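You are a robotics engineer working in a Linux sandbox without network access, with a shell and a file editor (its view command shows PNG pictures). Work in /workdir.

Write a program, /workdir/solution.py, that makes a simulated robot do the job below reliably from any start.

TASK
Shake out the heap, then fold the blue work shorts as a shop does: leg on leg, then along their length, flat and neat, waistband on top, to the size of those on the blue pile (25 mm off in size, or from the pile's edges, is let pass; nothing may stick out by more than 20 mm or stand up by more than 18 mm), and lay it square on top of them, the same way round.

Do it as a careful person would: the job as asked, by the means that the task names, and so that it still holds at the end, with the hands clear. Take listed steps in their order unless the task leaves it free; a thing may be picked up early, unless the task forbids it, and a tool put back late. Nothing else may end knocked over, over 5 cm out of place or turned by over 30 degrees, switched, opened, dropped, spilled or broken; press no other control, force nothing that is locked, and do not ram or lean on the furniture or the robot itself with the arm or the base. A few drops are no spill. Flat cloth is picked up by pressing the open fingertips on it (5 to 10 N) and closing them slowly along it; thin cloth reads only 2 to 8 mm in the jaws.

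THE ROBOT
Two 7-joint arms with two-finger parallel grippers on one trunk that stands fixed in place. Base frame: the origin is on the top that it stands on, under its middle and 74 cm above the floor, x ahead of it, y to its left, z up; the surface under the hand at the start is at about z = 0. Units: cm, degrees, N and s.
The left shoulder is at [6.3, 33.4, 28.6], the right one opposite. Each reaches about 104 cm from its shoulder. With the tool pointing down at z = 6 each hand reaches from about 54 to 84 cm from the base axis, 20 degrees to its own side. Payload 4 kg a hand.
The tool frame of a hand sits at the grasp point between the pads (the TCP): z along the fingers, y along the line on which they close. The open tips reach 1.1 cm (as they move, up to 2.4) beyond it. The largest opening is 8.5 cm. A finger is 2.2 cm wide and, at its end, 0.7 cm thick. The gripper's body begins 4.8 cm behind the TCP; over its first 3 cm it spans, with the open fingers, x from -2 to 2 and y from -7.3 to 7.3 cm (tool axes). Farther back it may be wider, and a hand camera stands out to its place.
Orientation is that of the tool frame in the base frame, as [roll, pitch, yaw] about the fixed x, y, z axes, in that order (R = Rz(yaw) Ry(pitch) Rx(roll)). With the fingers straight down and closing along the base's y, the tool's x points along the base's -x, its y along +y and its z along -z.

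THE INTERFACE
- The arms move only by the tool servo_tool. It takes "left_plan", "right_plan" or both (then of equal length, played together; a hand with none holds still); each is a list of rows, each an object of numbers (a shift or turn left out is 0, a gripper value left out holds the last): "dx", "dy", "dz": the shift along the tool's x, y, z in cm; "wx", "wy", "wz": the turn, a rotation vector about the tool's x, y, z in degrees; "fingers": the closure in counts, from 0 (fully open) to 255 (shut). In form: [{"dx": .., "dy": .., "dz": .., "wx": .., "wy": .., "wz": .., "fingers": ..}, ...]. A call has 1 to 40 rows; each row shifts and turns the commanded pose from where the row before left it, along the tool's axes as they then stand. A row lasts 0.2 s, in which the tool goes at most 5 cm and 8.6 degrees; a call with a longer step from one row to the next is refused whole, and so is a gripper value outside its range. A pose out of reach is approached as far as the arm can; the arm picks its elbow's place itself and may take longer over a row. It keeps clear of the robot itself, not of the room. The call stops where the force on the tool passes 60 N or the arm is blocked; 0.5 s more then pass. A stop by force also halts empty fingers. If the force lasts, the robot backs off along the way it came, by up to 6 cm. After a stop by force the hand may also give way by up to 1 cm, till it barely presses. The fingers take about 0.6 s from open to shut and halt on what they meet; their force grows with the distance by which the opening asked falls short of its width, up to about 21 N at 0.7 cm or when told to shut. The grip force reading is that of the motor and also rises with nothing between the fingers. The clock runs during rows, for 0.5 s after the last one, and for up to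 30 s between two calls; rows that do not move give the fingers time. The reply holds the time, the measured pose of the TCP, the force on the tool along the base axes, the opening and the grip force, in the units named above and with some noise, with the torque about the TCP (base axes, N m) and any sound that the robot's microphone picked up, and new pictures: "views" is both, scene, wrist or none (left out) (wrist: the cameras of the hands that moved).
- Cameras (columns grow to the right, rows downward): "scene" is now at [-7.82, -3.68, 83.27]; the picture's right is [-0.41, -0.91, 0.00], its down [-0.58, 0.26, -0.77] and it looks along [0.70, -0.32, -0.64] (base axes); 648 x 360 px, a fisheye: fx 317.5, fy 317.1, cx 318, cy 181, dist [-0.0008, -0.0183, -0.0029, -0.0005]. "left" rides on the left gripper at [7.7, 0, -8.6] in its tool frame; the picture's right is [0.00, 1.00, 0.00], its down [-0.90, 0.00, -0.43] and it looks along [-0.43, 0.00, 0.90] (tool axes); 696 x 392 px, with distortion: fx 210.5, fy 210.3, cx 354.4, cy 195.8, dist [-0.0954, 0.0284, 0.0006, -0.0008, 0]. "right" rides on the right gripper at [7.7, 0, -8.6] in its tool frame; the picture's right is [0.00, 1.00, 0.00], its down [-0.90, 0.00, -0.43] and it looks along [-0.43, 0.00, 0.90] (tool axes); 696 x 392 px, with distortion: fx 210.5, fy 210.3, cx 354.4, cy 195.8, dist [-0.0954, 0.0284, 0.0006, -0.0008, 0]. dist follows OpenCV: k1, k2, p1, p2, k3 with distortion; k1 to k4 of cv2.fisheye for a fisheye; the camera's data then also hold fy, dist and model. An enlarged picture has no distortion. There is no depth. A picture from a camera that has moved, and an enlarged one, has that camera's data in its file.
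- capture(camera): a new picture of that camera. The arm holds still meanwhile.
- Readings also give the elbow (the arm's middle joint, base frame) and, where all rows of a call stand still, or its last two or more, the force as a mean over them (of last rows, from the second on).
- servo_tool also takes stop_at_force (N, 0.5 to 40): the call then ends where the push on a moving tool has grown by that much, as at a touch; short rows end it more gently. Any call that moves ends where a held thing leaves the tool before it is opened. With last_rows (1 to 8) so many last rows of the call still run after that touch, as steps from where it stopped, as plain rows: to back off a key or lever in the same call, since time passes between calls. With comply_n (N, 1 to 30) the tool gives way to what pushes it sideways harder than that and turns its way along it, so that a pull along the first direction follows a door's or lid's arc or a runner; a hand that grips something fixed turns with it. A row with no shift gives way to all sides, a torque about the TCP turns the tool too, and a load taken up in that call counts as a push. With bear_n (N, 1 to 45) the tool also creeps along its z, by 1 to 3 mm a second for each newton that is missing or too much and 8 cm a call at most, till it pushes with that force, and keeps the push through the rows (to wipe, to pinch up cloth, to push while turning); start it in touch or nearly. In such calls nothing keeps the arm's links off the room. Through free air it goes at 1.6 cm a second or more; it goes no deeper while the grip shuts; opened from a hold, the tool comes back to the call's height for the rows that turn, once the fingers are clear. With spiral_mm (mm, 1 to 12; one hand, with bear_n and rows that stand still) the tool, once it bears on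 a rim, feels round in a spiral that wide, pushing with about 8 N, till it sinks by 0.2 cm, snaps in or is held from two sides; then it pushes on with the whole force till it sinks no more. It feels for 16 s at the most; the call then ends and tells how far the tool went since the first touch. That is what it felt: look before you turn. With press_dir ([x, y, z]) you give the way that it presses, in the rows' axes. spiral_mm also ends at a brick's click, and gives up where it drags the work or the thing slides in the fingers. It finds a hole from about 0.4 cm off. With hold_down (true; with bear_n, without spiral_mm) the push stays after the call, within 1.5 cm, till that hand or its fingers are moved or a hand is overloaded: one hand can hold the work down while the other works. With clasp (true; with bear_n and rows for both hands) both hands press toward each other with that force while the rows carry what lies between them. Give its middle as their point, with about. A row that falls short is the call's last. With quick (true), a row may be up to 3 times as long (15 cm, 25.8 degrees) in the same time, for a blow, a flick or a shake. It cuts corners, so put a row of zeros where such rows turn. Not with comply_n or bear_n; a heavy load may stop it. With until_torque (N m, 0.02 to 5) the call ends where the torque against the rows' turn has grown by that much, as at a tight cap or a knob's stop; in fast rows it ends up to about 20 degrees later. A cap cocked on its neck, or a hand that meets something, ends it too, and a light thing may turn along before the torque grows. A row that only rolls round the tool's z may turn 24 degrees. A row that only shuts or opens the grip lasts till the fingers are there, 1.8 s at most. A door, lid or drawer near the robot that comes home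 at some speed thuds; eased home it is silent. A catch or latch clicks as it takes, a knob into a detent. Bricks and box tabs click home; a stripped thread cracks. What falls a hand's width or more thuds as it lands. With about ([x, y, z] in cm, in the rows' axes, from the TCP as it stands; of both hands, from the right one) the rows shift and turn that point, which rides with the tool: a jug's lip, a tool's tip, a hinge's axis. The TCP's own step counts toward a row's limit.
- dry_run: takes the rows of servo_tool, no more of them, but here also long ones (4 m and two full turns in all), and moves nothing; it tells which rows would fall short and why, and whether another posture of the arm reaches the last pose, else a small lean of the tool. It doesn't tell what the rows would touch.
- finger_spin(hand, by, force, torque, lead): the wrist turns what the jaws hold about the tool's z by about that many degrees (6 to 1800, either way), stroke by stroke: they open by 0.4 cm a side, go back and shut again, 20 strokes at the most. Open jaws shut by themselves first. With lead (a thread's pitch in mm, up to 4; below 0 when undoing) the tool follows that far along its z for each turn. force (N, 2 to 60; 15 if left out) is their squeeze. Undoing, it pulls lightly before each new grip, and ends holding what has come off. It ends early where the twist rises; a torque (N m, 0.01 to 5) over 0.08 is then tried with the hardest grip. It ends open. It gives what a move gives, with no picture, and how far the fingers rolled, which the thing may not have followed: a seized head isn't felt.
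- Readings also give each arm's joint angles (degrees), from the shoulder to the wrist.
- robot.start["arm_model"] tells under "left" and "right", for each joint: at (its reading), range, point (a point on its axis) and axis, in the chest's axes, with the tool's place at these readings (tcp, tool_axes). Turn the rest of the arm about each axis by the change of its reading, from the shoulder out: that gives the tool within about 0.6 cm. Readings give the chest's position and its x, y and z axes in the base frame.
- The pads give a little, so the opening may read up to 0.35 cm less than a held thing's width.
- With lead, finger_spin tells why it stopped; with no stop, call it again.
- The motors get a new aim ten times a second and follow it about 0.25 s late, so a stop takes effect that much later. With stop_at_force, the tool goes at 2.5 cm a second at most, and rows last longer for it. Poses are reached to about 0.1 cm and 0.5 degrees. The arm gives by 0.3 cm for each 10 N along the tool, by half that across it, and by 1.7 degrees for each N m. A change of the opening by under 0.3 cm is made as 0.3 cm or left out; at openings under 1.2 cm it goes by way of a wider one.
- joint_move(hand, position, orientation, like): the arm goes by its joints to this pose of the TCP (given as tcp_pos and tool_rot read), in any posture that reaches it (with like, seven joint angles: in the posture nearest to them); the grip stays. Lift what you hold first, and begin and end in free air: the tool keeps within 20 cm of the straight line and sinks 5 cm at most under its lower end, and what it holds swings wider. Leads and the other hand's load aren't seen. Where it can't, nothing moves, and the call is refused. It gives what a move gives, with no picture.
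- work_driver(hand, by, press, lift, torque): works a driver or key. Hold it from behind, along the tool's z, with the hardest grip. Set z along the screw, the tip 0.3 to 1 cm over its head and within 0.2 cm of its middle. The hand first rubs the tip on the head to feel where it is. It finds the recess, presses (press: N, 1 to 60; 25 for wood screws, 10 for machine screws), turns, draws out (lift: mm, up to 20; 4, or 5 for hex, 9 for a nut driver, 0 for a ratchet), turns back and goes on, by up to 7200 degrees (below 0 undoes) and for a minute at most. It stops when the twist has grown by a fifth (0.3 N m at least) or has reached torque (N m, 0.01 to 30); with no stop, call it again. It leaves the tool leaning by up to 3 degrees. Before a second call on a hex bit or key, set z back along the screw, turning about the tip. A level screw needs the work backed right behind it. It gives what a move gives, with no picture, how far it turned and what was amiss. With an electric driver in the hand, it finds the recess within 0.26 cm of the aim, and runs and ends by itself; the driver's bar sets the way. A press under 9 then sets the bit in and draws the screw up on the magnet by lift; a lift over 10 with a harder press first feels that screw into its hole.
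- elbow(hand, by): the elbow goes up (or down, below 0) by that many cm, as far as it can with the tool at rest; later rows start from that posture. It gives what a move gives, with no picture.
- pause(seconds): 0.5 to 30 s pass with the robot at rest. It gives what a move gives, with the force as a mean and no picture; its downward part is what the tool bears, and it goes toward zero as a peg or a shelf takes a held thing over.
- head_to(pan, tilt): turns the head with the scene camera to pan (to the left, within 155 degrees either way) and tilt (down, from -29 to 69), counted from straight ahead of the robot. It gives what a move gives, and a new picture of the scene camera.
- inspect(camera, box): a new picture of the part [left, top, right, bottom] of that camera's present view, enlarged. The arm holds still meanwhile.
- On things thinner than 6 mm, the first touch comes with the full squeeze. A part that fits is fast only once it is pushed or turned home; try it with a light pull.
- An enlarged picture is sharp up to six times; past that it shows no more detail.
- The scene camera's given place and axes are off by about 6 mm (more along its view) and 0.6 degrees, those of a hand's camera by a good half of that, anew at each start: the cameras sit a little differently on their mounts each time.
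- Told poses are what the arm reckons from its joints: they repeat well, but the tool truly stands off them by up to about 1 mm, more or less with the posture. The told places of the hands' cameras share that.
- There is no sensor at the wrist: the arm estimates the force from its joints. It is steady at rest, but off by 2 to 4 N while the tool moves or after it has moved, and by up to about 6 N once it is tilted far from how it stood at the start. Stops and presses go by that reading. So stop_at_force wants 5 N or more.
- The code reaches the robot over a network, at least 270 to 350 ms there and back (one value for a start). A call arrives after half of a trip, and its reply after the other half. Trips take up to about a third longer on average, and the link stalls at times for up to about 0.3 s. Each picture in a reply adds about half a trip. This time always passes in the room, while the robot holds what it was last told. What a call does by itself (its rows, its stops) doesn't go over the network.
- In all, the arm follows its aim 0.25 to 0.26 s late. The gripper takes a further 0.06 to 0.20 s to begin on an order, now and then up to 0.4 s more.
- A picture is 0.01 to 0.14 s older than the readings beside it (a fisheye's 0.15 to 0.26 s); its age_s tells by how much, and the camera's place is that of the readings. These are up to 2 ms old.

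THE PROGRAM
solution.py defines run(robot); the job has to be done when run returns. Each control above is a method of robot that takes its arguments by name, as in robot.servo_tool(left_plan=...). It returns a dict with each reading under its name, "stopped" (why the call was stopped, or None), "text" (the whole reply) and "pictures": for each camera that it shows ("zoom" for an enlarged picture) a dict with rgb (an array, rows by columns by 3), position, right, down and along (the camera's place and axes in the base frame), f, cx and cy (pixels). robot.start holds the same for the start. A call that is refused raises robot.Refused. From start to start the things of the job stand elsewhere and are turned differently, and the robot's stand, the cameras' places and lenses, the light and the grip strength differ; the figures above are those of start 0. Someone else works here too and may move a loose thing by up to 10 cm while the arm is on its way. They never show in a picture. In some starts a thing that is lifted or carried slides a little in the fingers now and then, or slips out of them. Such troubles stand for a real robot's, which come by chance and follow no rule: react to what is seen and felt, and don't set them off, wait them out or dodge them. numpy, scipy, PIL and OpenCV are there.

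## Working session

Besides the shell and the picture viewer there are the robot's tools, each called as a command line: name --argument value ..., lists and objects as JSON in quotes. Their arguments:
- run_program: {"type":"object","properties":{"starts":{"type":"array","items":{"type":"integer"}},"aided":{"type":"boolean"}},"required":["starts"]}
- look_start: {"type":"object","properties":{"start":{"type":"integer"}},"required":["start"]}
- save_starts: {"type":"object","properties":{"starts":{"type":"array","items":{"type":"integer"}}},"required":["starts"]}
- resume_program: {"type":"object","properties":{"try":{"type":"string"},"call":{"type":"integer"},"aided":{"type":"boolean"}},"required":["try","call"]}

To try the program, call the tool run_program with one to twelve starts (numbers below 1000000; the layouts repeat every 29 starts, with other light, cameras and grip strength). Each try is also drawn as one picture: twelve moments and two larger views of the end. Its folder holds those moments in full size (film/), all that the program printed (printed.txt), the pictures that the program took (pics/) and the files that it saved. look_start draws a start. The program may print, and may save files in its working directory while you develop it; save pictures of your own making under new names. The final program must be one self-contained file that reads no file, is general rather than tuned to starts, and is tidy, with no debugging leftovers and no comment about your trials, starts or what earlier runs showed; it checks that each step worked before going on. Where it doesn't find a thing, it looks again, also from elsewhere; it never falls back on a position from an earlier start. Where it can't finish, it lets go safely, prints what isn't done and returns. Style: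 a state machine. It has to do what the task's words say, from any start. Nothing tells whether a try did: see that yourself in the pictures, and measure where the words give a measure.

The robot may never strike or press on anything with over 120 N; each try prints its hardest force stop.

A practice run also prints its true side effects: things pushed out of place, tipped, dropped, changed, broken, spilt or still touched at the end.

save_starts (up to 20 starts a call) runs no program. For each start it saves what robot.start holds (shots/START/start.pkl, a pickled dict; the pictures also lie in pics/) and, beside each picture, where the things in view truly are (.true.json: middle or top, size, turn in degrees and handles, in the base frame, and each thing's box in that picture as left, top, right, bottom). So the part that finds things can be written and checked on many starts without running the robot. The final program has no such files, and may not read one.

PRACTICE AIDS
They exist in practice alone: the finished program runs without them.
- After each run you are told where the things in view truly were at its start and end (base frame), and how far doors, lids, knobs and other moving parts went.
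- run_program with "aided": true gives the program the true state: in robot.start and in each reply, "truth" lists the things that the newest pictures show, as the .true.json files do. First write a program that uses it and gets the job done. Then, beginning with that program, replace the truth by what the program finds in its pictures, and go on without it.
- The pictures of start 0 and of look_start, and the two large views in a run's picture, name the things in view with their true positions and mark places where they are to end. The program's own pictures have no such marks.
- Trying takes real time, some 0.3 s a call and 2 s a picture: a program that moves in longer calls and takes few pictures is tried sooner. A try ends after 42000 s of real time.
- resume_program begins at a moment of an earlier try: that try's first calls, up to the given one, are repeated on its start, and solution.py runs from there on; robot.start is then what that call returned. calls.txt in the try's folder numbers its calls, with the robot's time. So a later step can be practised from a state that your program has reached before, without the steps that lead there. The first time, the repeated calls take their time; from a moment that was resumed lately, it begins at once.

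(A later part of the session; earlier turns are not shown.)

```bash
cd /workdir && cat src/d_job.py
```

```text
# ---------------------------------------------------------------- the job

# Trailing the shorts from one hand: its way along, and the height of their lowest corner if it hung free.
TRAIL_PATH = [(0, 3), (14, -1), (30, -8), (45, -17), (55, -27)]

# Ways of laying hanging cloth: the hands' distance before the end, and their height.
PAIR_PATH = [(44, 44), (31, 38), (19, 29), (8, 19), (0, 11)]
OPEN_PATH = [(48, 46), (34, 40), (23, 30), (6, 7), (0, 1.5)]
HALVED_PATH = [(33, 28), (20, 22.5), (9, 13.5), (4.5, 5.5), (0, 1.3)]
FOLD_PATH = [(35, 27), (28, 22.5), (21, 17.5), (13, 12.5), (4, 5), (0, 1.8)]
PAIR_SPANS = (52, 44, 36)

# The shorts, leg on leg: first axis from the waist to the hems, second axis from
# the middle fold to the side seams.
HALVED = np.array([(0, 0), (0, 18.5), (4, 18.5), (26, 26.3), (45.5, 29), (45.5, 3), (26, 0)])
CROSS_FOLD = 26.6       # from the waist
FOLDED_WIDTH = 30.4

TIME_LIMIT = 720        # s; after that the shorts aren't shaken out again
FULL_ROUND = 220        # s, about, from the heap to the pile
MOST_SETBACKS = 12


class Job:
    """The states of the job. Each does one step or checks one, and names the next."""

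    def __init__(self, robot):
        self.arms = Arms(robot)
        self.eye = Eye(robot, self.arms)
        self.random = np.random.default_rng(0)
        self.plan = None
        self.undone = "the shorts aren't folded"

    def time_for(self, seconds):
        return self.arms.reply["time"] + seconds < VAR['limit']

    def look_round(self):
        """Finds the table and the pile, and chooses where to work."""
        arms, eye = self.arms, self.eye
        arms.home()
        eye.aim(0)
        eye.calibrate()
        arms.withdraw(fingers=0)
        eye.survey()
        eye.find_pile()
        self.plan = Plan(eye)
        return self.take_heap

    # -------------------------------------------------------- shaking out

    def take_heap(self):
        """Pinches the shorts, however they lie, near one of their ends."""
        arms, eye = self.arms, self.eye
        mask = eye.search(eye.shorts_in, 1.5)
        if mask is None:
            raise Setback("the shorts aren't in sight")
        inner = depth(mask)
        places = GRID[(inner > min(2.2, 0.7 * inner.max())) & (eye.on_wood > 2)]
        if not len(places):
            raise Setback("the shorts lie at the table's edge")
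        offsets = places - GRID[mask].mean(0)
        merit = np.hypot(*offsets.T) + 0.27 * offsets @ heading(self.random.uniform(0, 360))
        costs = {hand: effort(hand, places) - merit for hand in HANDS}
        hand = min(HANDS, key=lambda hand: costs[hand].min() + 0.02 * dist(places.mean(0), shoulder(hand)[:2]))
        place = places[costs[hand].argmin()]
        note('heap %s %s area %d' % (hand, place, area(mask)))  #DEV
        arms.pinch({hand: Grip(place, bearing(place - shoulder(hand)[:2]), 8.0)}, over=0.3)
        return self.held_by(hand)

    def held_by(self, hand):
        """Starts a round of shaking out from one hand."""
        self.arms.check_hold([hand])
        self.holder, self.tails = hand, 0
        return self.shake_out

    def over_tail(self, u, z):
        return {self.holder: aloft(self.holder, self.plan.tail[self.holder].at(u, 0), z, self.tail_yaw)}

    def shake_out(self):
        """Shakes the shorts from one hand, and sees how far down they hang."""
        arms, eye, holder = self.arms, self.eye, self.holder
        if not self.time_for(0):
            return self.give_up
        spot, other = self.plan.tail[holder], OTHER[holder]
        self.tail_yaw = bearing(spot.origin - shoulder(holder)[:2]) + SIDE[holder] * self.random.uniform(0, 60)
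        arms.move(arms.lift(22), {**arms.lift(40, [holder]), other: arms.rest_pose(other)},
                  self.over_tail(0, 79), step=8)
        arms.shake([holder], 10)
        arms.check_hold([holder])
        view = eye.view(PILE_TOP)
        if eye.pile_moved(view):
            self.plan = Plan(eye)
            return self.shake_out
        self.length = eye.hanging_length(view, holder)
        note('hang L %.1f' % self.length); tell()  #DEV
        return self.take_tail

    def take_tail(self):
        """Trails the shorts over the table, and pinches their lowest corner with the other hand."""
        arms, eye, holder = self.arms, self.eye, self.holder
        picker, spot = OTHER[holder], self.plan.tail[holder]
        length = (self.length + (66 if self.tails else 59)) / 2
        arms.move(*[self.over_tail(u, length + z) for u, z in TRAIL_PATH], step=6)
        if arms.twisted(holder):
            arms.unwind(holder, arms.poses[holder])
        arms.check_hold([holder])
        view = eye.around([spot.at(6, 0), spot.at(24, 0)], 22)
        mask = eye.shorts(view)
        grips = choose_yaws({picker: tail_grip(mask, -spot.way, 2.5)})
        show('tail', view, mask, [], grips)  #DEV
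        if not eye.free(grips[picker].place, 2):
            return self.shake_out
        arms.pinch(grips)
        if not arms.holds(picker):
            return self.shake_out
        self.tails += 1
        if self.length > VAR['long'] or self.tails > 2:
            self.pickers = [picker]
            return self.held_by_both()
        arms.move(arms.lift(12, [picker]))
        arms.let_go([holder])
        self.holder = picker
        return self.shake_out

    def held_by_both(self):
        """Starts the tries at spreading the shorts with a new pair of grips."""
        self.pair_spot, self.spans, self.shifted = self.plan.pair, list(PAIR_SPANS), False
        return self.lay_pair

    def lay_pair(self):
        """Spreads the shorts by two far corners. These are both hems once the waistband lands last."""
        arms, spot, span = self.arms, self.pair_spot, self.spans[0]
        if not self.time_for(0):
            return self.give_up
        hold = Hold(arms, np.clip(arms.span(), 28, min(span, 44)), yaw=-90)
        hold.carry(abreast(spot.at, -PAIR_PATH[0][0], span), 54)
        hold.stretch(span + 2, 2)
        arms.shake()
        hold.lay(spot.origin, spot.way, PAIR_PATH)
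        return self.check_pair

    def check_pair(self):
        """Looks for the waistband where the cloth landed last."""
        arms, eye, spot = self.arms, self.eye, self.pair_spot
        view = eye.around([spot.at(-24, 14), spot.at(-24, -14)], 24)
        near_hands = spot.local(GRID)[..., 0] > -10
        band = self.band = Band(view, eye.shorts_uncut(view), eye.pile_mask | near_hands, spot.angle)
        self.apex = tail_grip(eye.shorts(view), -spot.way, 5)
        show('pair', view, eye.shorts_uncut(view), list(band.corners.values()), {'left': self.apex})  #DEV
        found = band.length > 16 and abs(wrap(band.angle - spot.angle)) < 30
        if band.whole:
            marks = spot.local(np.linspace(*band.corners.values(), 5))
        elif found:
            marks = np.c_[np.full(5, spot.local(band.middle)[0]), np.linspace(-19, 19, 5)]
        else:
            marks = spot.local([self.apex.place])
        free = eye.free(spot.at(*marks.T), 0.6 if len(marks) > 1 else 2)
        if band.whole and free:
            arms.let_go()
            self.open_lays = 0
            return self.lay_open
        if not free and not self.shifted:
            self.pair_spot, self.shifted = self.plan.pair_for(marks), True
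            return self.lay_pair
        if found and len(self.spans) > 1:
            self.spans.pop(0)
            self.pair_spot = self.plan.pair_for(marks - (3, 0))
            return self.lay_pair
        return self.take_apex

    def take_apex(self):
        """One hand gives up its corner for the one that landed farthest behind."""
        arms, place = self.arms, self.apex.place
        hands = sorted(HANDS, key=lambda hand: (self.pickers[-2:] == [hand] * 2, dist(place, arms.xy(hand))))
        able = [hand for hand in hands if efforts({hand: place[None], OTHER[hand]: arms.xy(OTHER[hand])[None]}) < 10]
        log('apex', hands, able)  #DEV
        if not able or len(self.pickers) > 4 or not self.eye.free(place, 2):
            return self.recover
        arms.let_go(able[:1])
        arms.pinch(choose_yaws({able[0]: self.apex}))
        arms.check_hold()
        self.pickers.append(able[0])
        return self.held_by_both()

    def lay_open(self):
        """Shakes the shorts out by the corners of the waistband and lays them open."""
        arms, spot, band = self.arms, self.plan.open, self.band
        self.open_lays += 1
        waist = Spot(band.middle, band.angle)
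        grips = {hand: Grip(waist.at(2.3, SIDE[hand] * (band.width / 2 - 1.9)), band.angle + 90, 4.6)
                 for hand in HANDS}
        arms.pinch(choose_yaws(grips, abreast(spot.at, 2, 31)))
        arms.check_hold()
        hold = Hold(arms, arms.span() + np.clip(WAIST - band.width - 0.6, 0, 1.5))
        hold.carry(abreast(spot.at, OPEN_PATH[0][0] - 1, 31), 53)
        arms.shake(stroke=7)
        side_look(self, 'whang')  #DEV
        hold.lay(spot.at(1, 0), -spot.way, OPEN_PATH)
        hold.release(-VAR['wsweep'] * spot.way, 4.0)
        arms.withdraw()
        return self.check_open

    def check_open(self):
        """The waistband must lie straight, and both legs drawn out to their length."""
        eye, spot = self.eye, self.plan.open
        view = eye.around([spot.at(u, v) for u in (8, 38) for v in (-14, 14)], 16)
        mask = eye.shorts_uncut(view)
        band = self.band = Band(view, mask, eye.pile_mask, spot.angle)
        show('open', view, mask, list(band.corners.values()))  #DEV
        if not band.whole and not band.cornered:
            raise Setback("the waistband doesn't lie straight")
        waist = Spot(band.middle, band.angle)
        self.lying = Spot(waist.at(front(waist.local(GRID[mask]), np.arange(-3, 3.1, 0.5)), 0), band.angle)
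        middle, ends = leg_ends(view, self.lying) or (0, [0, 0])
        log('NOTE ends', round(middle, 1), ends)  #DEV
        leeway = 0.5 * (self.open_lays - 1)
        if band.whole and min(ends) > LENGTH - 3.1 - leeway and np.ptp(ends) < 2.3 + leeway:
            self.hem, self.strokes = (min(np.mean(ends), min(ends) + 0.5) - 3.1, middle), 0
            return self.check_gap(view)
        if self.open_lays > 3:
            raise Setback("the legs don't lie straight")
        return self.lay_open

    # -------------------------------------------------------- folding

    def check_gap(self, view):
        """The legs must lie so close that one open hand takes both."""
        u, v = self.hem
        v, self.gap = gap_at(view, self.lying, u, v)
        self.hem = u, v
        log('NOTE gap %.1f at %.1f %.1f' % (self.gap, u, v))  #DEV
        if self.gap < 4.3 or self.strokes > 1:
            return self.lay_halved
        rows = [(row, *gap_at(view, self.lying, row, v)) for row in np.arange(u, 29, -0.5)]
        self.stroke = min(rows, key=lambda row: abs(row[2] - 6.0))
        return self.close_gap

    def close_gap(self):
        """Strokes the legs towards each other."""
        arms, lying, (u, v, gap) = self.arms, self.lying, self.stroke
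        hand = OTHER[self.plan.waist_hand]
        self.strokes += 1
        stroke = Grip(lying.at(u, v), lying.angle, 8.5, rest=max(2.5, 9.2 - gap))
        arms.pinch(choose_yaws({hand: stroke}), force=6)
        arms.withdraw([hand], fingers=closure(stroke.rest + 0.7))
        view = self.eye.around([lying.at(36, 0)], 20)
        show('gap', view, view.cloth)  #DEV
        return self.check_gap(view)

    def lay_halved(self):
        """Hangs the shorts by their middle line, so that leg meets leg, and lays them flat."""
        arms, spot, lying, waist_hand = self.arms, self.plan.halved, self.lying, self.plan.waist_hand
        grips = {waist_hand: Grip(lying.at(2.0, 0), lying.angle, 4.5),
                 OTHER[waist_hand]: Grip(lying.at(*self.hem), lying.angle, np.clip(self.gap + 4.2, 5.5, 8.5))}
        arms.pinch(choose_yaws(grips, endwise(spot.at, 0, waist_hand)))
        arms.check_hold()
        hold = Hold(arms, arms.span() + VAR['hstretch'])
        hold.carry(endwise(spot.at, HALVED_PATH[0][0] - 10, waist_hand), 38)
        arms.shake(stroke=7)
        side_look(self, 'hhang')  #DEV
        way = heading(spot.angle - 90)
        hold.lay(spot.at(LENGTH / 2 - 0.5, 2), way, HALVED_PATH)
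        hold.release(4.5 * way, 3.5)
        arms.withdraw()
        return self.check_halved

    def check_halved(self):
        """The outline must be that of one leg, with the waistband square across its end."""
        eye, spot = self.eye, self.plan.halved
        view = eye.around(placed(HALVED, spot.origin, spot.angle), 9)
        mask = eye.shorts(view)
        misfit, origin, angle = fit_outline(HALVED, mask, view.covered | eye.pile_mask,
                                            [np.r_[spot.origin, spot.angle]])
        points = local(GRID[mask], origin, angle)
        corner = front(points, np.arange(3, 16, 0.5)), front(points[:, ::-1], np.arange(3, 26, 0.5))
        self.lying, self.points = Spot(placed(corner, origin, angle), angle), points - corner
        plain, *seam = band_seam(view, self.lying)
        log('NOTE halved %.3f' % misfit, origin.round(1), round(angle, 1), 'area', round(area(mask)), 'seam', np.round([plain, *seam], 3))  #DEV
        show('halved', view, mask, [], None, placed(HALVED, origin, angle))  #DEV
        neat = misfit < VAR['hfit'] and plain > 0.03 and np.ptp(seam) < VAR['hseam']
        if misfit > 0.25 or not neat and self.time_for(FULL_ROUND):
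            raise Setback("leg doesn't lie on leg")
        eye.look_at_pile()
        return self.lay_on_pile

    def lay_on_pile(self):
        """Lifts the shorts by their cross fold and lays them on the pile, waistband on top."""
        arms, lying, points = self.arms, self.lying, self.points
        line = points[abs(points[:, 0] - CROSS_FOLD) < 1.2, 1]
        ends = {"left": np.percentile(line, 99.5), "right": np.percentile(line, 0.5)}
        outward = points @ (0.3, 1)
        hem = points[outward > np.percentile(outward, 99.8)].mean(0)
        skew = np.clip((FOLDED_WIDTH - hem[1]) / (2 * max(hem[0] - CROSS_FOLD, 8)), -0.03, 0.07)
        marks = {hand: (CROSS_FOLD + skew * (v - 13), v - VAR['finset'] * SIDE[hand]) for hand, v in ends.items()}
        log('fold', np.round(list(ends.values()), 1), hem.round(1), skew.round(3))  #DEV
        centre, angle = self.eye.pile
        self.goal = Spot(placed((-FOLDED_WIDTH / 2, 13.7), centre, angle), angle - 90)
        places = {hand: self.goal.at(u - VAR['fback'], v) for hand, (u, v) in marks.items()}
        grips = {hand: Grip(lying.at(*mark), lying.angle + 90 - np.degrees(skew), VAR['fopen'])
                 for hand, mark in marks.items()}
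        arms.pinch(choose_yaws(grips, places), over=0.4, force=9)
        arms.check_hold()
        hold = Hold(arms, arms.span() + 0.2)
        way = heading(bearing(places["left"] - places["right"]) - 90)
        hold.carry({hand: place - FOLD_PATH[0][0] * way for hand, place in places.items()}, 37)
        arms.shake(stroke=6)
        side_look(self, 'fhang')  #DEV
        hold.lay((places["left"] + places["right"]) / 2, way, FOLD_PATH, PILE_TOP)
        hold.release(VAR['fsweep'] * way, 3.5)
        self.undone = "the shorts don't lie neatly on the pile"
        arms.withdraw(); final_look(self, 'placed')  #DEV
        return self.pat_flat

    def pat_flat(self):
        """Presses the folds and the waistband flat with the fingertips."""
        arms, goal = self.arms, self.goal
        rounds = [{"left": (CROSS_FOLD - 1.5, 23), "right": (CROSS_FOLD - 1.5, 4)},
                  {"left": (CROSS_FOLD - 1.5, 14)},
                  {"left": (12, 25), "right": (13, 3.5)},
                  {"left": (2.5, 15)}, {"right": (2.5, 3)}]
        for marks in rounds:
            grips = choose_yaws({hand: Grip(goal.at(*mark), goal.angle, 3.5) for hand, mark in marks.items()})
            low = {hand: level(hand, grip.place, PILE_TOP + VAR['pat'], grip.yaw) for hand, grip in grips.items()}
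            above = {hand: raised(pose, 6) for hand, pose in low.items()}
            for hand, (u, v) in marks.items():
                above.setdefault(OTHER[hand], aloft(OTHER[hand], goal.at(u, v - 22 * SIDE[hand]), 14, goal.angle))
            start = arms.lift(10)
            arms.move(start, *arms.swing(start, above), low, low, low, above, step=7, fingers=closure(3.5))
            top_look(self, marks)  #DEV
        arms.withdraw()
        return self.check_done

    def check_done(self):
        """Nothing may stick out over the pile, and the waistband must lie on top along its edge."""
        eye, (centre, angle) = self.eye, self.eye.pile
        view = eye.from_hand(centre, PILE_TOP + 1)
        mask = eye.pieces(opened(view.cloth, 0.5), 300)
        points = local(GRID[mask[0]], centre, angle) if mask else np.full((1, 2), 99.0)
        low, high = points.min(0), points.max(0)
        plain, *seam = band_seam(view, self.goal)
        log('NOTE done', low.round(1), high.round(1), 'seam', np.round([plain, *seam], 3))  #DEV
        show('done', view, mask[0] if mask else None, poly=placed([(-15.85, -13.9), (15.85, -13.9), (15.85, 13.9), (-15.85, 13.9)], centre, angle), z=4.2)  #DEV
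        final_look(self, 'final')  #DEV
        inside = np.all(np.maximum(-low, high) < np.array(PILE_SIZE) / 2 + 1.9)
        if inside and plain > 0.03 and 1.8 < min(seam) and max(seam) < 7 and np.ptp(seam) < 2.2:
            self.undone = None
            return None
        return self.take_back if self.time_for(FULL_ROUND) else self.give_up

    # -------------------------------------------------------- setbacks

    def take_back(self):
        """Takes badly folded shorts off the pile again, by the waistband or else by the cross fold."""
        arms = self.arms
        for mark in ((3, 4), (CROSS_FOLD - 5, 8), (CROSS_FOLD - 5, 18)):
            place = self.goal.at(*mark)
            hand = min(HANDS, key=lambda hand: effort(hand, place[None]))
            arms.pinch(choose_yaws({hand: Grip(place, self.goal.angle + 90, 5.0)}), over=PILE_TOP + 0.3)
            if arms.holds(hand):
                self.undone = "the shorts aren't folded"
                return self.held_by(hand)
            arms.withdraw([hand], fingers=closure(4))
        return self.give_up

    def single_hold(self):
        """Leaves the shorts to one hand at most and clears the other away. Returns the holder or None."""
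        arms = self.arms
        holder = min((hand for hand in HANDS if arms.holds(hand)), key=arms.width, default=None)
        free = [hand for hand in HANDS if hand != holder]
        arms.let_go(free)
        arms.play({hand: [raised(arms.poses[hand], z) for z in (4, 8, 12)] for hand in free})
        arms.home(free)
        if holder is not None and arms.twisted(holder):
            xy = arms.xy(holder)
            arms.unwind(holder, aloft(holder, xy, 40, bearing(xy - shoulder(holder)[:2])))
        return holder

    def recover(self):
        """Goes on from a hand that still holds the shorts, or else from the heap."""
        if self.plan is None:
            return self.look_round
        holder = self.single_hold()
        if not self.time_for(0):
            return self.give_up
        return self.take_heap if holder is None else self.held_by(holder)

    def give_up(self):
        """Lays down what a hand still holds, on bare wood, and clears the hands away."""
        arms = self.arms
        if self.plan is not None and any(arms.holds(hand) for hand in HANDS):
            self.holder = self.single_hold()
            self.tail_yaw = arms.yaw(self.holder)
            arms.move(arms.lift(40, [self.holder]), self.over_tail(0, 70), self.over_tail(14, 35),
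                      self.over_tail(14, 10), step=6)
        arms.let_go()
        arms.withdraw()
        return None


def run(robot):
    job = Job(robot)
    begin(job)  #DEV
    state, setbacks = job.look_round, 0
    while state is not None and setbacks < MOST_SETBACKS + 3:
        try:
            log('==', state.__name__)  #DEV
            job.arms.raise_elbows()
            state = state()
        except (Setback, robot.Refused) as setback:
            print("Setback:", setback)
            log('SETBACK', setback); note('setback')  #DEV
            setbacks += 1
            state = job.recover if setbacks < MOST_SETBACKS else job.give_up
        if state == job.give_up and VAR['quit']: return  #DEV
    if state is not None:
        job.arms.let_go()
    print("Not done: " + job.undone if job.undone else "The shorts lie folded on the pile.")
```

```bash
cd /workdir && cat src/b_arms.py
```

```text
# ---------------------------------------------------------------- arms
#
# A pose is [x, y, z, yaw, lean_x, lean_y]: the place of the shut fingertips, the
# side on which the hand's camera stands, and where the fingers point off the plumb.

UPPER_ARM, FOREARM, HAND = 42.1, 31.4, 33.4
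DOWN = np.diag([1.0, -1.0, -1.0])


def shoulder(hand):
    return np.array([6.0, 33.0 * SIDE[hand], 28.6])


def tool_axes(pose):
    lean = Rotation.from_rotvec([pose[5], -pose[4], 0], degrees=True)
    return (lean * Rotation.from_euler("z", pose[3], degrees=True)).as_matrix() @ DOWN


def posture(hand, tip, leans):
    """For each lean: how far the arm is from being at ease, and its upper arm's angle from upright."""
    size = np.linalg.norm(leans, axis=-1, keepdims=True) + 1e-9
    axis = np.concatenate([np.sin(np.radians(size)) * leans / size, -np.cos(np.radians(size))], -1)
    wrist = tip - HAND * axis - shoulder(hand)
    span, out = np.linalg.norm(wrist, axis=-1), np.linalg.norm(wrist[..., :2], axis=-1)
    rise = np.arctan2(wrist[..., 2], out)

    def corner(side, other):
        return np.arccos(np.clip((side ** 2 + span ** 2 - other ** 2) / (2 * side * span), -1, 1))

    slope = rise - corner(FOREARM, UPPER_ARM)
    along = np.cos(slope) * (wrist[..., :2] * axis[..., :2]).sum(-1) / out + np.sin(slope) * axis[..., 2]
    bend = np.degrees(np.arccos(np.clip(along, -1, 1)))
    return (np.maximum.reduce([0 * span, span - 70.5, 30 - span, 15 - out, (bend - 106) / 2]),
            90 - np.degrees(rise + corner(UPPER_ARM, FOREARM)))


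def eased(hand, pose, way=None):
    """The pose with the least added lean, along a given way or else the arm's, that is at ease.

    An upright upper arm is shunned too, as the arm winds itself up there.
    """
    pose = np.array(pose, float)
    if way is None:
        way = unit(pose[:2] - shoulder(hand)[:2])
    amounts = np.arange(-60, 101.0)
    leans = pose[4:] + amounts[:, None] * way
    strain, tilt = posture(hand, pose[:3], leans)
    pose[4:] = leans[np.argmin(100 * strain + 3 * short_of(tilt, 9) + abs(amounts))]
    return pose


def aloft(hand, xy, z, yaw):
    return eased(hand, np.r_[xy, z, yaw, 0, 0])


def level(hand, xy, z, yaw):
    """A pose with both fingertips at the height z, leaning no more than the reach needs."""
    pose = eased(hand, np.r_[xy, z, yaw, 0, 0], heading(yaw))
    if np.hypot(*pose[4:]) > 50 or posture(hand, pose[:3], pose[4:])[0] > 0.5:
        pose = aloft(hand, xy, z, yaw)
    pose[2] += 1.1 * np.sin(np.radians(np.hypot(*pose[4:])))
    return pose


def raised(pose, by):
    return pose + [0, 0, by, 0, 0, 0]


def shifted(pose, by):
    return pose + np.r_[by, 0, 0, 0, 0]


def closure(opening):
    return int(round(255 * (1 - opening / 8.5)))


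class Setback(Exception):
    """A step didn't work; the cloth has to be taken up afresh."""


class Arms:
    """The two arms, moved along poses."""

    def __init__(self, robot):
        self.robot = robot
        self.poses = {}
        self.shut = dict.fromkeys(HANDS, False)
        self.read(robot.start)

    def read(self, reply):
        self.reply = reply
        for hand in HANDS:
            axes = self.axes(hand)
            tip = self.tcp(hand) + TIP * axes[:, 2]
            lean = np.degrees(np.arccos(np.clip(-axes[2, 2], -1, 1))) * unit(axes[:2, 2])
            yaw = bearing((tool_axes([0, 0, 0, 0, *lean]) @ DOWN).T @ axes[:, 0])
            out = bearing(tip - shoulder(hand))
            self.poses[hand] = np.r_[tip, out + wrap(yaw - out), lean]
        return reply

    def tcp(self, hand):
        return np.array(self.reply[hand + "_tcp_pos"], float)

    def axes(self, hand):
        return Rotation.from_euler("xyz", self.reply[hand + "_tool_rot"], degrees=True).as_matrix()

    def xy(self, hand):
        return self.poses[hand][:2]

    def yaw(self, hand):
        return self.poses[hand][3]

    def width(self, hand):
        return self.reply[hand + "_width"]

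    def holds(self, hand):
        return self.shut[hand] and self.width(hand) > 0.12

    def span(self):
        return float(dist(self.poses["left"][:3], self.poses["right"][:3]))

    def links(self):
        """The arms' white links as rods (end, end, radius)."""
        rods = []
        for hand in HANDS:
            top, elbow = shoulder(hand), np.array(self.reply[hand + "_elbow"], float)
            wrist, flange = self.tcp(hand) - np.outer((31, 18), self.axes(hand)[:, 2])
            rods += [(top * [1, 1, 0], top, 6), (top, elbow, 7), (elbow, wrist, 6), (wrist, flange, 5.5)]
        return rods

    def grippers(self):
        """The dark grippers, with their cameras, as rods."""
        rods = []
        for hand in HANDS:
            tcp, (front, _, along) = self.tcp(hand), self.axes(hand).T
            palm = tcp - 9 * along
            rods += [(tcp - 18 * along, palm, 5.5), (palm, palm + 7 * front, 4), (palm, tcp, 3)]
        return rods

    def fingers(self, hand):
        """The open fingers as rods."""
        tcp, (_, across, along) = self.tcp(hand), self.axes(hand).T
        return [(tcp + side * 5 * across + 1.5 * along, tcp + side * 6 * across - 6 * along, 2)
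                for side in (1, -1)] + [(tcp - 6 * along - 5 * across, tcp - 6 * along + 5 * across, 2.5)]

    def rows(self, hand, poses, fingers):
        place, axes, rows = self.tcp(hand), self.axes(hand), []
        for i, pose in enumerate(poses):
            to_axes = tool_axes(pose)
            to_place = pose[:3] - TIP * to_axes[:, 2]
            turn = Rotation.from_matrix(axes.T @ to_axes).as_rotvec(degrees=True)
            row = dict(zip(("dx", "dy", "dz", "wx", "wy", "wz"),
                           map(float, np.r_[axes.T @ (to_place - place), turn])))
            if fingers is not None:
                counts = np.atleast_1d(fingers)
                row["fingers"] = int(counts[min(i, len(counts) - 1)])
                self.shut[hand] = row["fingers"] == 255
            rows.append(row)
            place, axes = to_place, to_axes
        return rows

    def play(self, paths, fingers=None, **options):
        """Runs one row for each pose. Fingers: counts for all hands, or by hand."""
        counts = fingers if isinstance(fingers, dict) else dict.fromkeys(paths, fingers)
        plans = {hand + "_plan": self.rows(hand, poses, counts.get(hand))
                 for hand, poses in paths.items()}
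        return self.read(self.robot.servo_tool(**plans, **options))

    def route(self, stations, step):
        """Poses, one for each row, that lead the hands together through the stations."""
        turn = 7.5 if step < 5 else min(2.2 * step, 22)
        here = {hand: self.poses[hand] for station in stations for hand in station}
        paths = {hand: [] for hand in here}
        for station in stations:
            goal = {hand: np.asarray(station.get(hand, here[hand]), float) for hand in here}
            ts = np.linspace(0, 1, 41)
            fine = {hand: np.array([here[hand] + t * (goal[hand] - here[hand]) for t in ts])
                    for hand in here}
            for hand in here:
                fine[hand][1:] = [eased(hand, pose) if pose[2] > 7 else pose for pose in fine[hand][1:]]
                goal[hand] = fine[hand][-1]
            moves = np.array([np.diff(poses, axis=0) for poses in fine.values()])
            turns = np.linalg.norm(moves[..., 3:], axis=-1)
            shifts = np.linalg.norm(moves[..., :3], axis=-1) + TIP * np.radians(turns)
            clock = np.r_[0, np.cumsum(np.maximum(shifts / step, turns / turn).max(0) + 1e-6)]
            ticks = np.linspace(0, clock[-1], int(np.ceil(clock[-1])) + 1)[1:]
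            for hand in here:
                paths[hand] += list(np.stack([np.interp(ticks, clock, c) for c in fine[hand].T], -1))
            here = goal
        return paths

    def move(self, *stations, step=9.0, fingers=None):
        """Moves through stations, each a pose by hand, at step cm a row."""
        paths = self.route(stations, step)
        for _ in range(4):
            for first in range(0, len(next(iter(paths.values()))), 40):
                part = {hand: poses[first:first + 40] for hand, poses in paths.items()}
                reply = self.play(part, fingers, quick=step > 5 or first > 0)
                if reply["stopped"]:
                    raise Setback("a move was stopped: " + str(reply["stopped"]))
                gaps = np.max([dist(np.array(poses)[:, :3], self.poses[hand][:3])
                               for hand, poses in part.items()], axis=0)
                if gaps[-1] > 1.2:
                    break
            else:
                return
            log('SHORT', gaps[-1].round(1), reply['text'].replace('\n', ' | '))  #DEV
            self.raise_elbows()
            rest = range(first + min(gaps.argmin() + 1, len(gaps) - 1), len(next(iter(paths.values()))))
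            paths = self.route([{hand: poses[i] for hand, poses in paths.items()} for i in rest], step)
        if gaps[-1] > 4:
            raise Setback("an arm can't get where it should")

    def swing(self, start, goal):
        """Stations that lead free hands round their shoulders rather than close past them."""
        stations = [{} for _ in range(4)]
        for hand in goal:
            centre = shoulder(hand)[:2]
            a, b = start[hand][:2] - centre, goal[hand][:2] - centre
            for station, t in zip(stations, (0.25, 0.5, 0.75, 1)):
                pose = (1 - t) * start[hand] + t * goal[hand]
                pose[:2] = centre + (((1 - t) * np.hypot(*a) + t * np.hypot(*b))
                                     * heading((1 - t) * bearing(a) + t * bearing(b)))
                station[hand] = eased(hand, pose) if t < 1 else pose
        return stations

    def rest_pose(self, hand):
        return np.array([40.0, 56.0 * SIDE[hand], 26, 0, 0, 0])

    def unwind(self, hand, pose):
        """Goes to a pose by the joints, into the usual posture: elbow up and wrist unwound."""
        axes, out = tool_axes(pose), bearing(pose[:3] - shoulder(hand))
        self.read(self.robot.joint_move(
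            hand=hand, position=(pose[:3] - TIP * axes[:, 2]).tolist(),
            orientation=Rotation.from_matrix(axes).as_euler("xyz", degrees=True).tolist(),
            like=[-SIDE[hand] * out, 18, 0, 90, 0, 72, SIDE[hand] * out]))

    def home(self, hands=HANDS):
        for hand in hands:
            self.unwind(hand, self.rest_pose(hand))

    def twisted(self, hand):
        """Whether the arm has wound itself far from its usual posture."""
        joints = self.reply[hand + "_joint angles"]
        out = bearing(self.poses[hand][:3] - shoulder(hand))
        return abs(joints[0] + SIDE[hand] * out) > 80 or abs(joints[2]) > 100 or abs(joints[4]) > 80

    def raise_elbows(self):
        """Brings up an elbow that has drifted sideways; the hands stay where they are."""
        for hand in HANDS:
            _, tilt, drift = self.reply[hand + "_joint angles"][:3]
            if tilt > 12 and 45 < abs(drift) < 100:
                note('elbow ' + hand)  #DEV
                self.read(self.robot.elbow(hand=hand, by=20))
                note('  ->')  #DEV

    def lift(self, z, hands=HANDS):
        """A station straight above the hands, at z or higher."""
        return {hand: raised(self.poses[hand], max(0, z - self.poses[hand][2])) for hand in hands}

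    def withdraw(self, hands=HANDS, fingers=None):
        """Straight up from the cloth, and out of the head camera's way."""
        up = self.lift(14, hands)
        self.move({hand: raised(self.poses[hand], 2) for hand in hands}, up,
                  *self.swing(up, {hand: self.rest_pose(hand) for hand in hands}), step=12, fingers=fingers)
        self.home([hand for hand in hands if self.twisted(hand)])

    def let_go(self, hands=HANDS, opening=5.0):
        self.play({hand: [self.poses[hand]] * 2 for hand in hands}, closure(opening))

    def reach(self, low, openings):
        """Brings free hands down on poses by hand, from above."""
        start = self.lift(12, low)
        self.move(start, *self.swing(start, {hand: raised(pose, 11) for hand, pose in low.items()}),
                  {hand: raised(pose, 2.5) for hand, pose in low.items()}, low, low,
                  fingers={hand: closure(openings[hand]) for hand in low})

    def pinch(self, grips, over=0.0, force=7):
        """Presses the open tips on the cloth and closes them slowly along it."""
        self.reach({hand: level(hand, grip.place, over + 0.5, grip.yaw) for hand, grip in grips.items()},
                   {hand: grip.opening for hand, grip in grips.items()})
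        shares = np.r_[0, 0, 0, np.linspace(0, 1, 7)]
        self.play({hand: [shifted(self.poses[hand], share * grip.slide) for share in shares]
                   for hand, grip in grips.items()},
                  {hand: [closure(grip.opening + share * (grip.rest - grip.opening)) for share in shares]
                   for hand, grip in grips.items()}, bear_n=force)
        note('pinch')  #DEV

    def shake(self, hands=HANDS, stroke=8):
        reply = self.play({hand: [raised(self.poses[hand], -stroke), self.poses[hand]] * 2
                           + [self.poses[hand]] * 2 for hand in hands}, quick=True)
        if reply["stopped"]:
            raise Setback("the shaking was stopped: " + str(reply["stopped"]))

    def check_hold(self, hands=HANDS):
        for hand in hands:
            if not self.holds(hand):
                raise Setback("the %s hand doesn't hold the cloth" % hand)


class Grip:
    """A pinch: its place and yaw, the openings before and after, and how the hand slides meanwhile."""

    def __init__(self, place, yaw, opening, slide=(0, 0), rest=0.0):
        self.place, self.yaw, self.opening = np.asarray(place, float), yaw, opening
        self.slide, self.rest = np.asarray(slide, float), rest


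def roll(hand, place, yaw):
    """How far a wrist is rolled from its middle."""
    return abs(yaw - bearing(place - shoulder(hand)[:2]))


def choose_yaws(grips, later=None):
    """Turns each grip by half a turn or not, to leave the wrists the most room.

    Later holds the places by hand to which the cloth is then carried.
    """
    hands = list(grips)
    axis = bearing(grips["left"].place - grips["right"].place) if later else 0
    turn = wrap(bearing(later["left"] - later["right"]) - axis) if later else 0

    def cost(yaws):
        rolls = [roll(hand, grips[hand].place, yaw) for hand, yaw in zip(hands, yaws)]
        if later is None:
            return max(rolls)
        rolls += [roll(hand, later[hand], yaw + turn) for hand, yaw in zip(hands, yaws)]
        cameras = [grips[hand].place + 11 * heading(yaw) for hand, yaw in zip(hands, yaws)]
        return max(rolls) + 0.1 * sum(rolls) + 30 * max(0, 6 - dist(*cameras))

    options = [wrap(grips[hand].yaw, 180) + np.array([-180, 0, 180]) for hand in hands]
    for hand, yaw in zip(hands, min(itertools.product(*options), key=cost)):
        grips[hand].yaw = float(yaw)
    return grips


class Hold:
    """Cloth that hangs between the two hands, which keep their distance and their yaws to it."""

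    def __init__(self, arms, span, yaw=None):
        self.arms, self.span = arms, span
        self.middle = (arms.xy("left") + arms.xy("right")) / 2
        self.axis = bearing(arms.xy("left") - arms.xy("right"))
        self.height = arms.poses["left"][2]
        self.yaws = {hand: arms.yaw(hand) - self.axis if yaw is None else yaw for hand in HANDS}

    def station(self, middle, z, make=aloft):
        half = self.span / 2 * heading(self.axis)
        return {hand: make(hand, middle + SIDE[hand] * half, z, self.axis + self.yaws[hand]) for hand in HANDS}

    def carry(self, places, z):
        """Lifts the cloth, and brings the hands over places by hand."""
        start, axis, goal = self.middle, self.axis, (places["left"] + places["right"]) / 2
        turn = wrap(bearing(places["left"] - places["right"]) - axis)
        stations = [self.arms.lift(6), self.station(start, 0.55 * z)]
        for share in np.linspace(0, 1, 3 + int(abs(turn) / 20))[1:]:
            self.axis = axis + share * turn
            stations.append(self.station(start + share * (goal - start), z * min(1, 0.55 + share)))
        self.middle, self.height = goal, z
        self.arms.move(*stations, step=8)
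        self.arms.check_hold()

    def stretch(self, most, slack):
        """Draws the hands apart till the cloth is taut, then gives it some slack."""
        arms, stations = self.arms, []
        for self.span in np.linspace(self.span, most, 2 + int((most - self.span) / 2))[1:]:
            stations.append(self.station(self.middle, self.height))
        arms.play({hand: [station[hand] for station in stations] for hand in HANDS}, stop_at_force=6)
        self.span = arms.span() - slack
        log('span', round(arms.span(), 1))  #DEV
        arms.move(self.station(self.middle, self.height))

    def lay(self, end, way, path, over=0.0, step=7.0):
        """Draws the cloth out along a way, by a path of (distance before the end, height)."""
        self.middle = end
        self.arms.move(*[self.station(end - back * way, over + z, aloft if z > 4 else level)
                         for back, z in path], step=step)
        self.arms.check_hold()

    def release(self, sweep, opening):
        """Opens the hands and sweeps each a little way, so that the pinched pleat falls over."""
        arms, paths = self.arms, {}
        for hand in HANDS:
            pose = raised(arms.poses[hand], 0.4 * opening * abs(arms.axes(hand)[2, 1]))
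            paths[hand] = [eased(hand, shifted(pose, share * sweep)) for share in (0, 0.2, 0.6, 1, 1)]
        arms.play(paths, closure(opening), quick=True)
```

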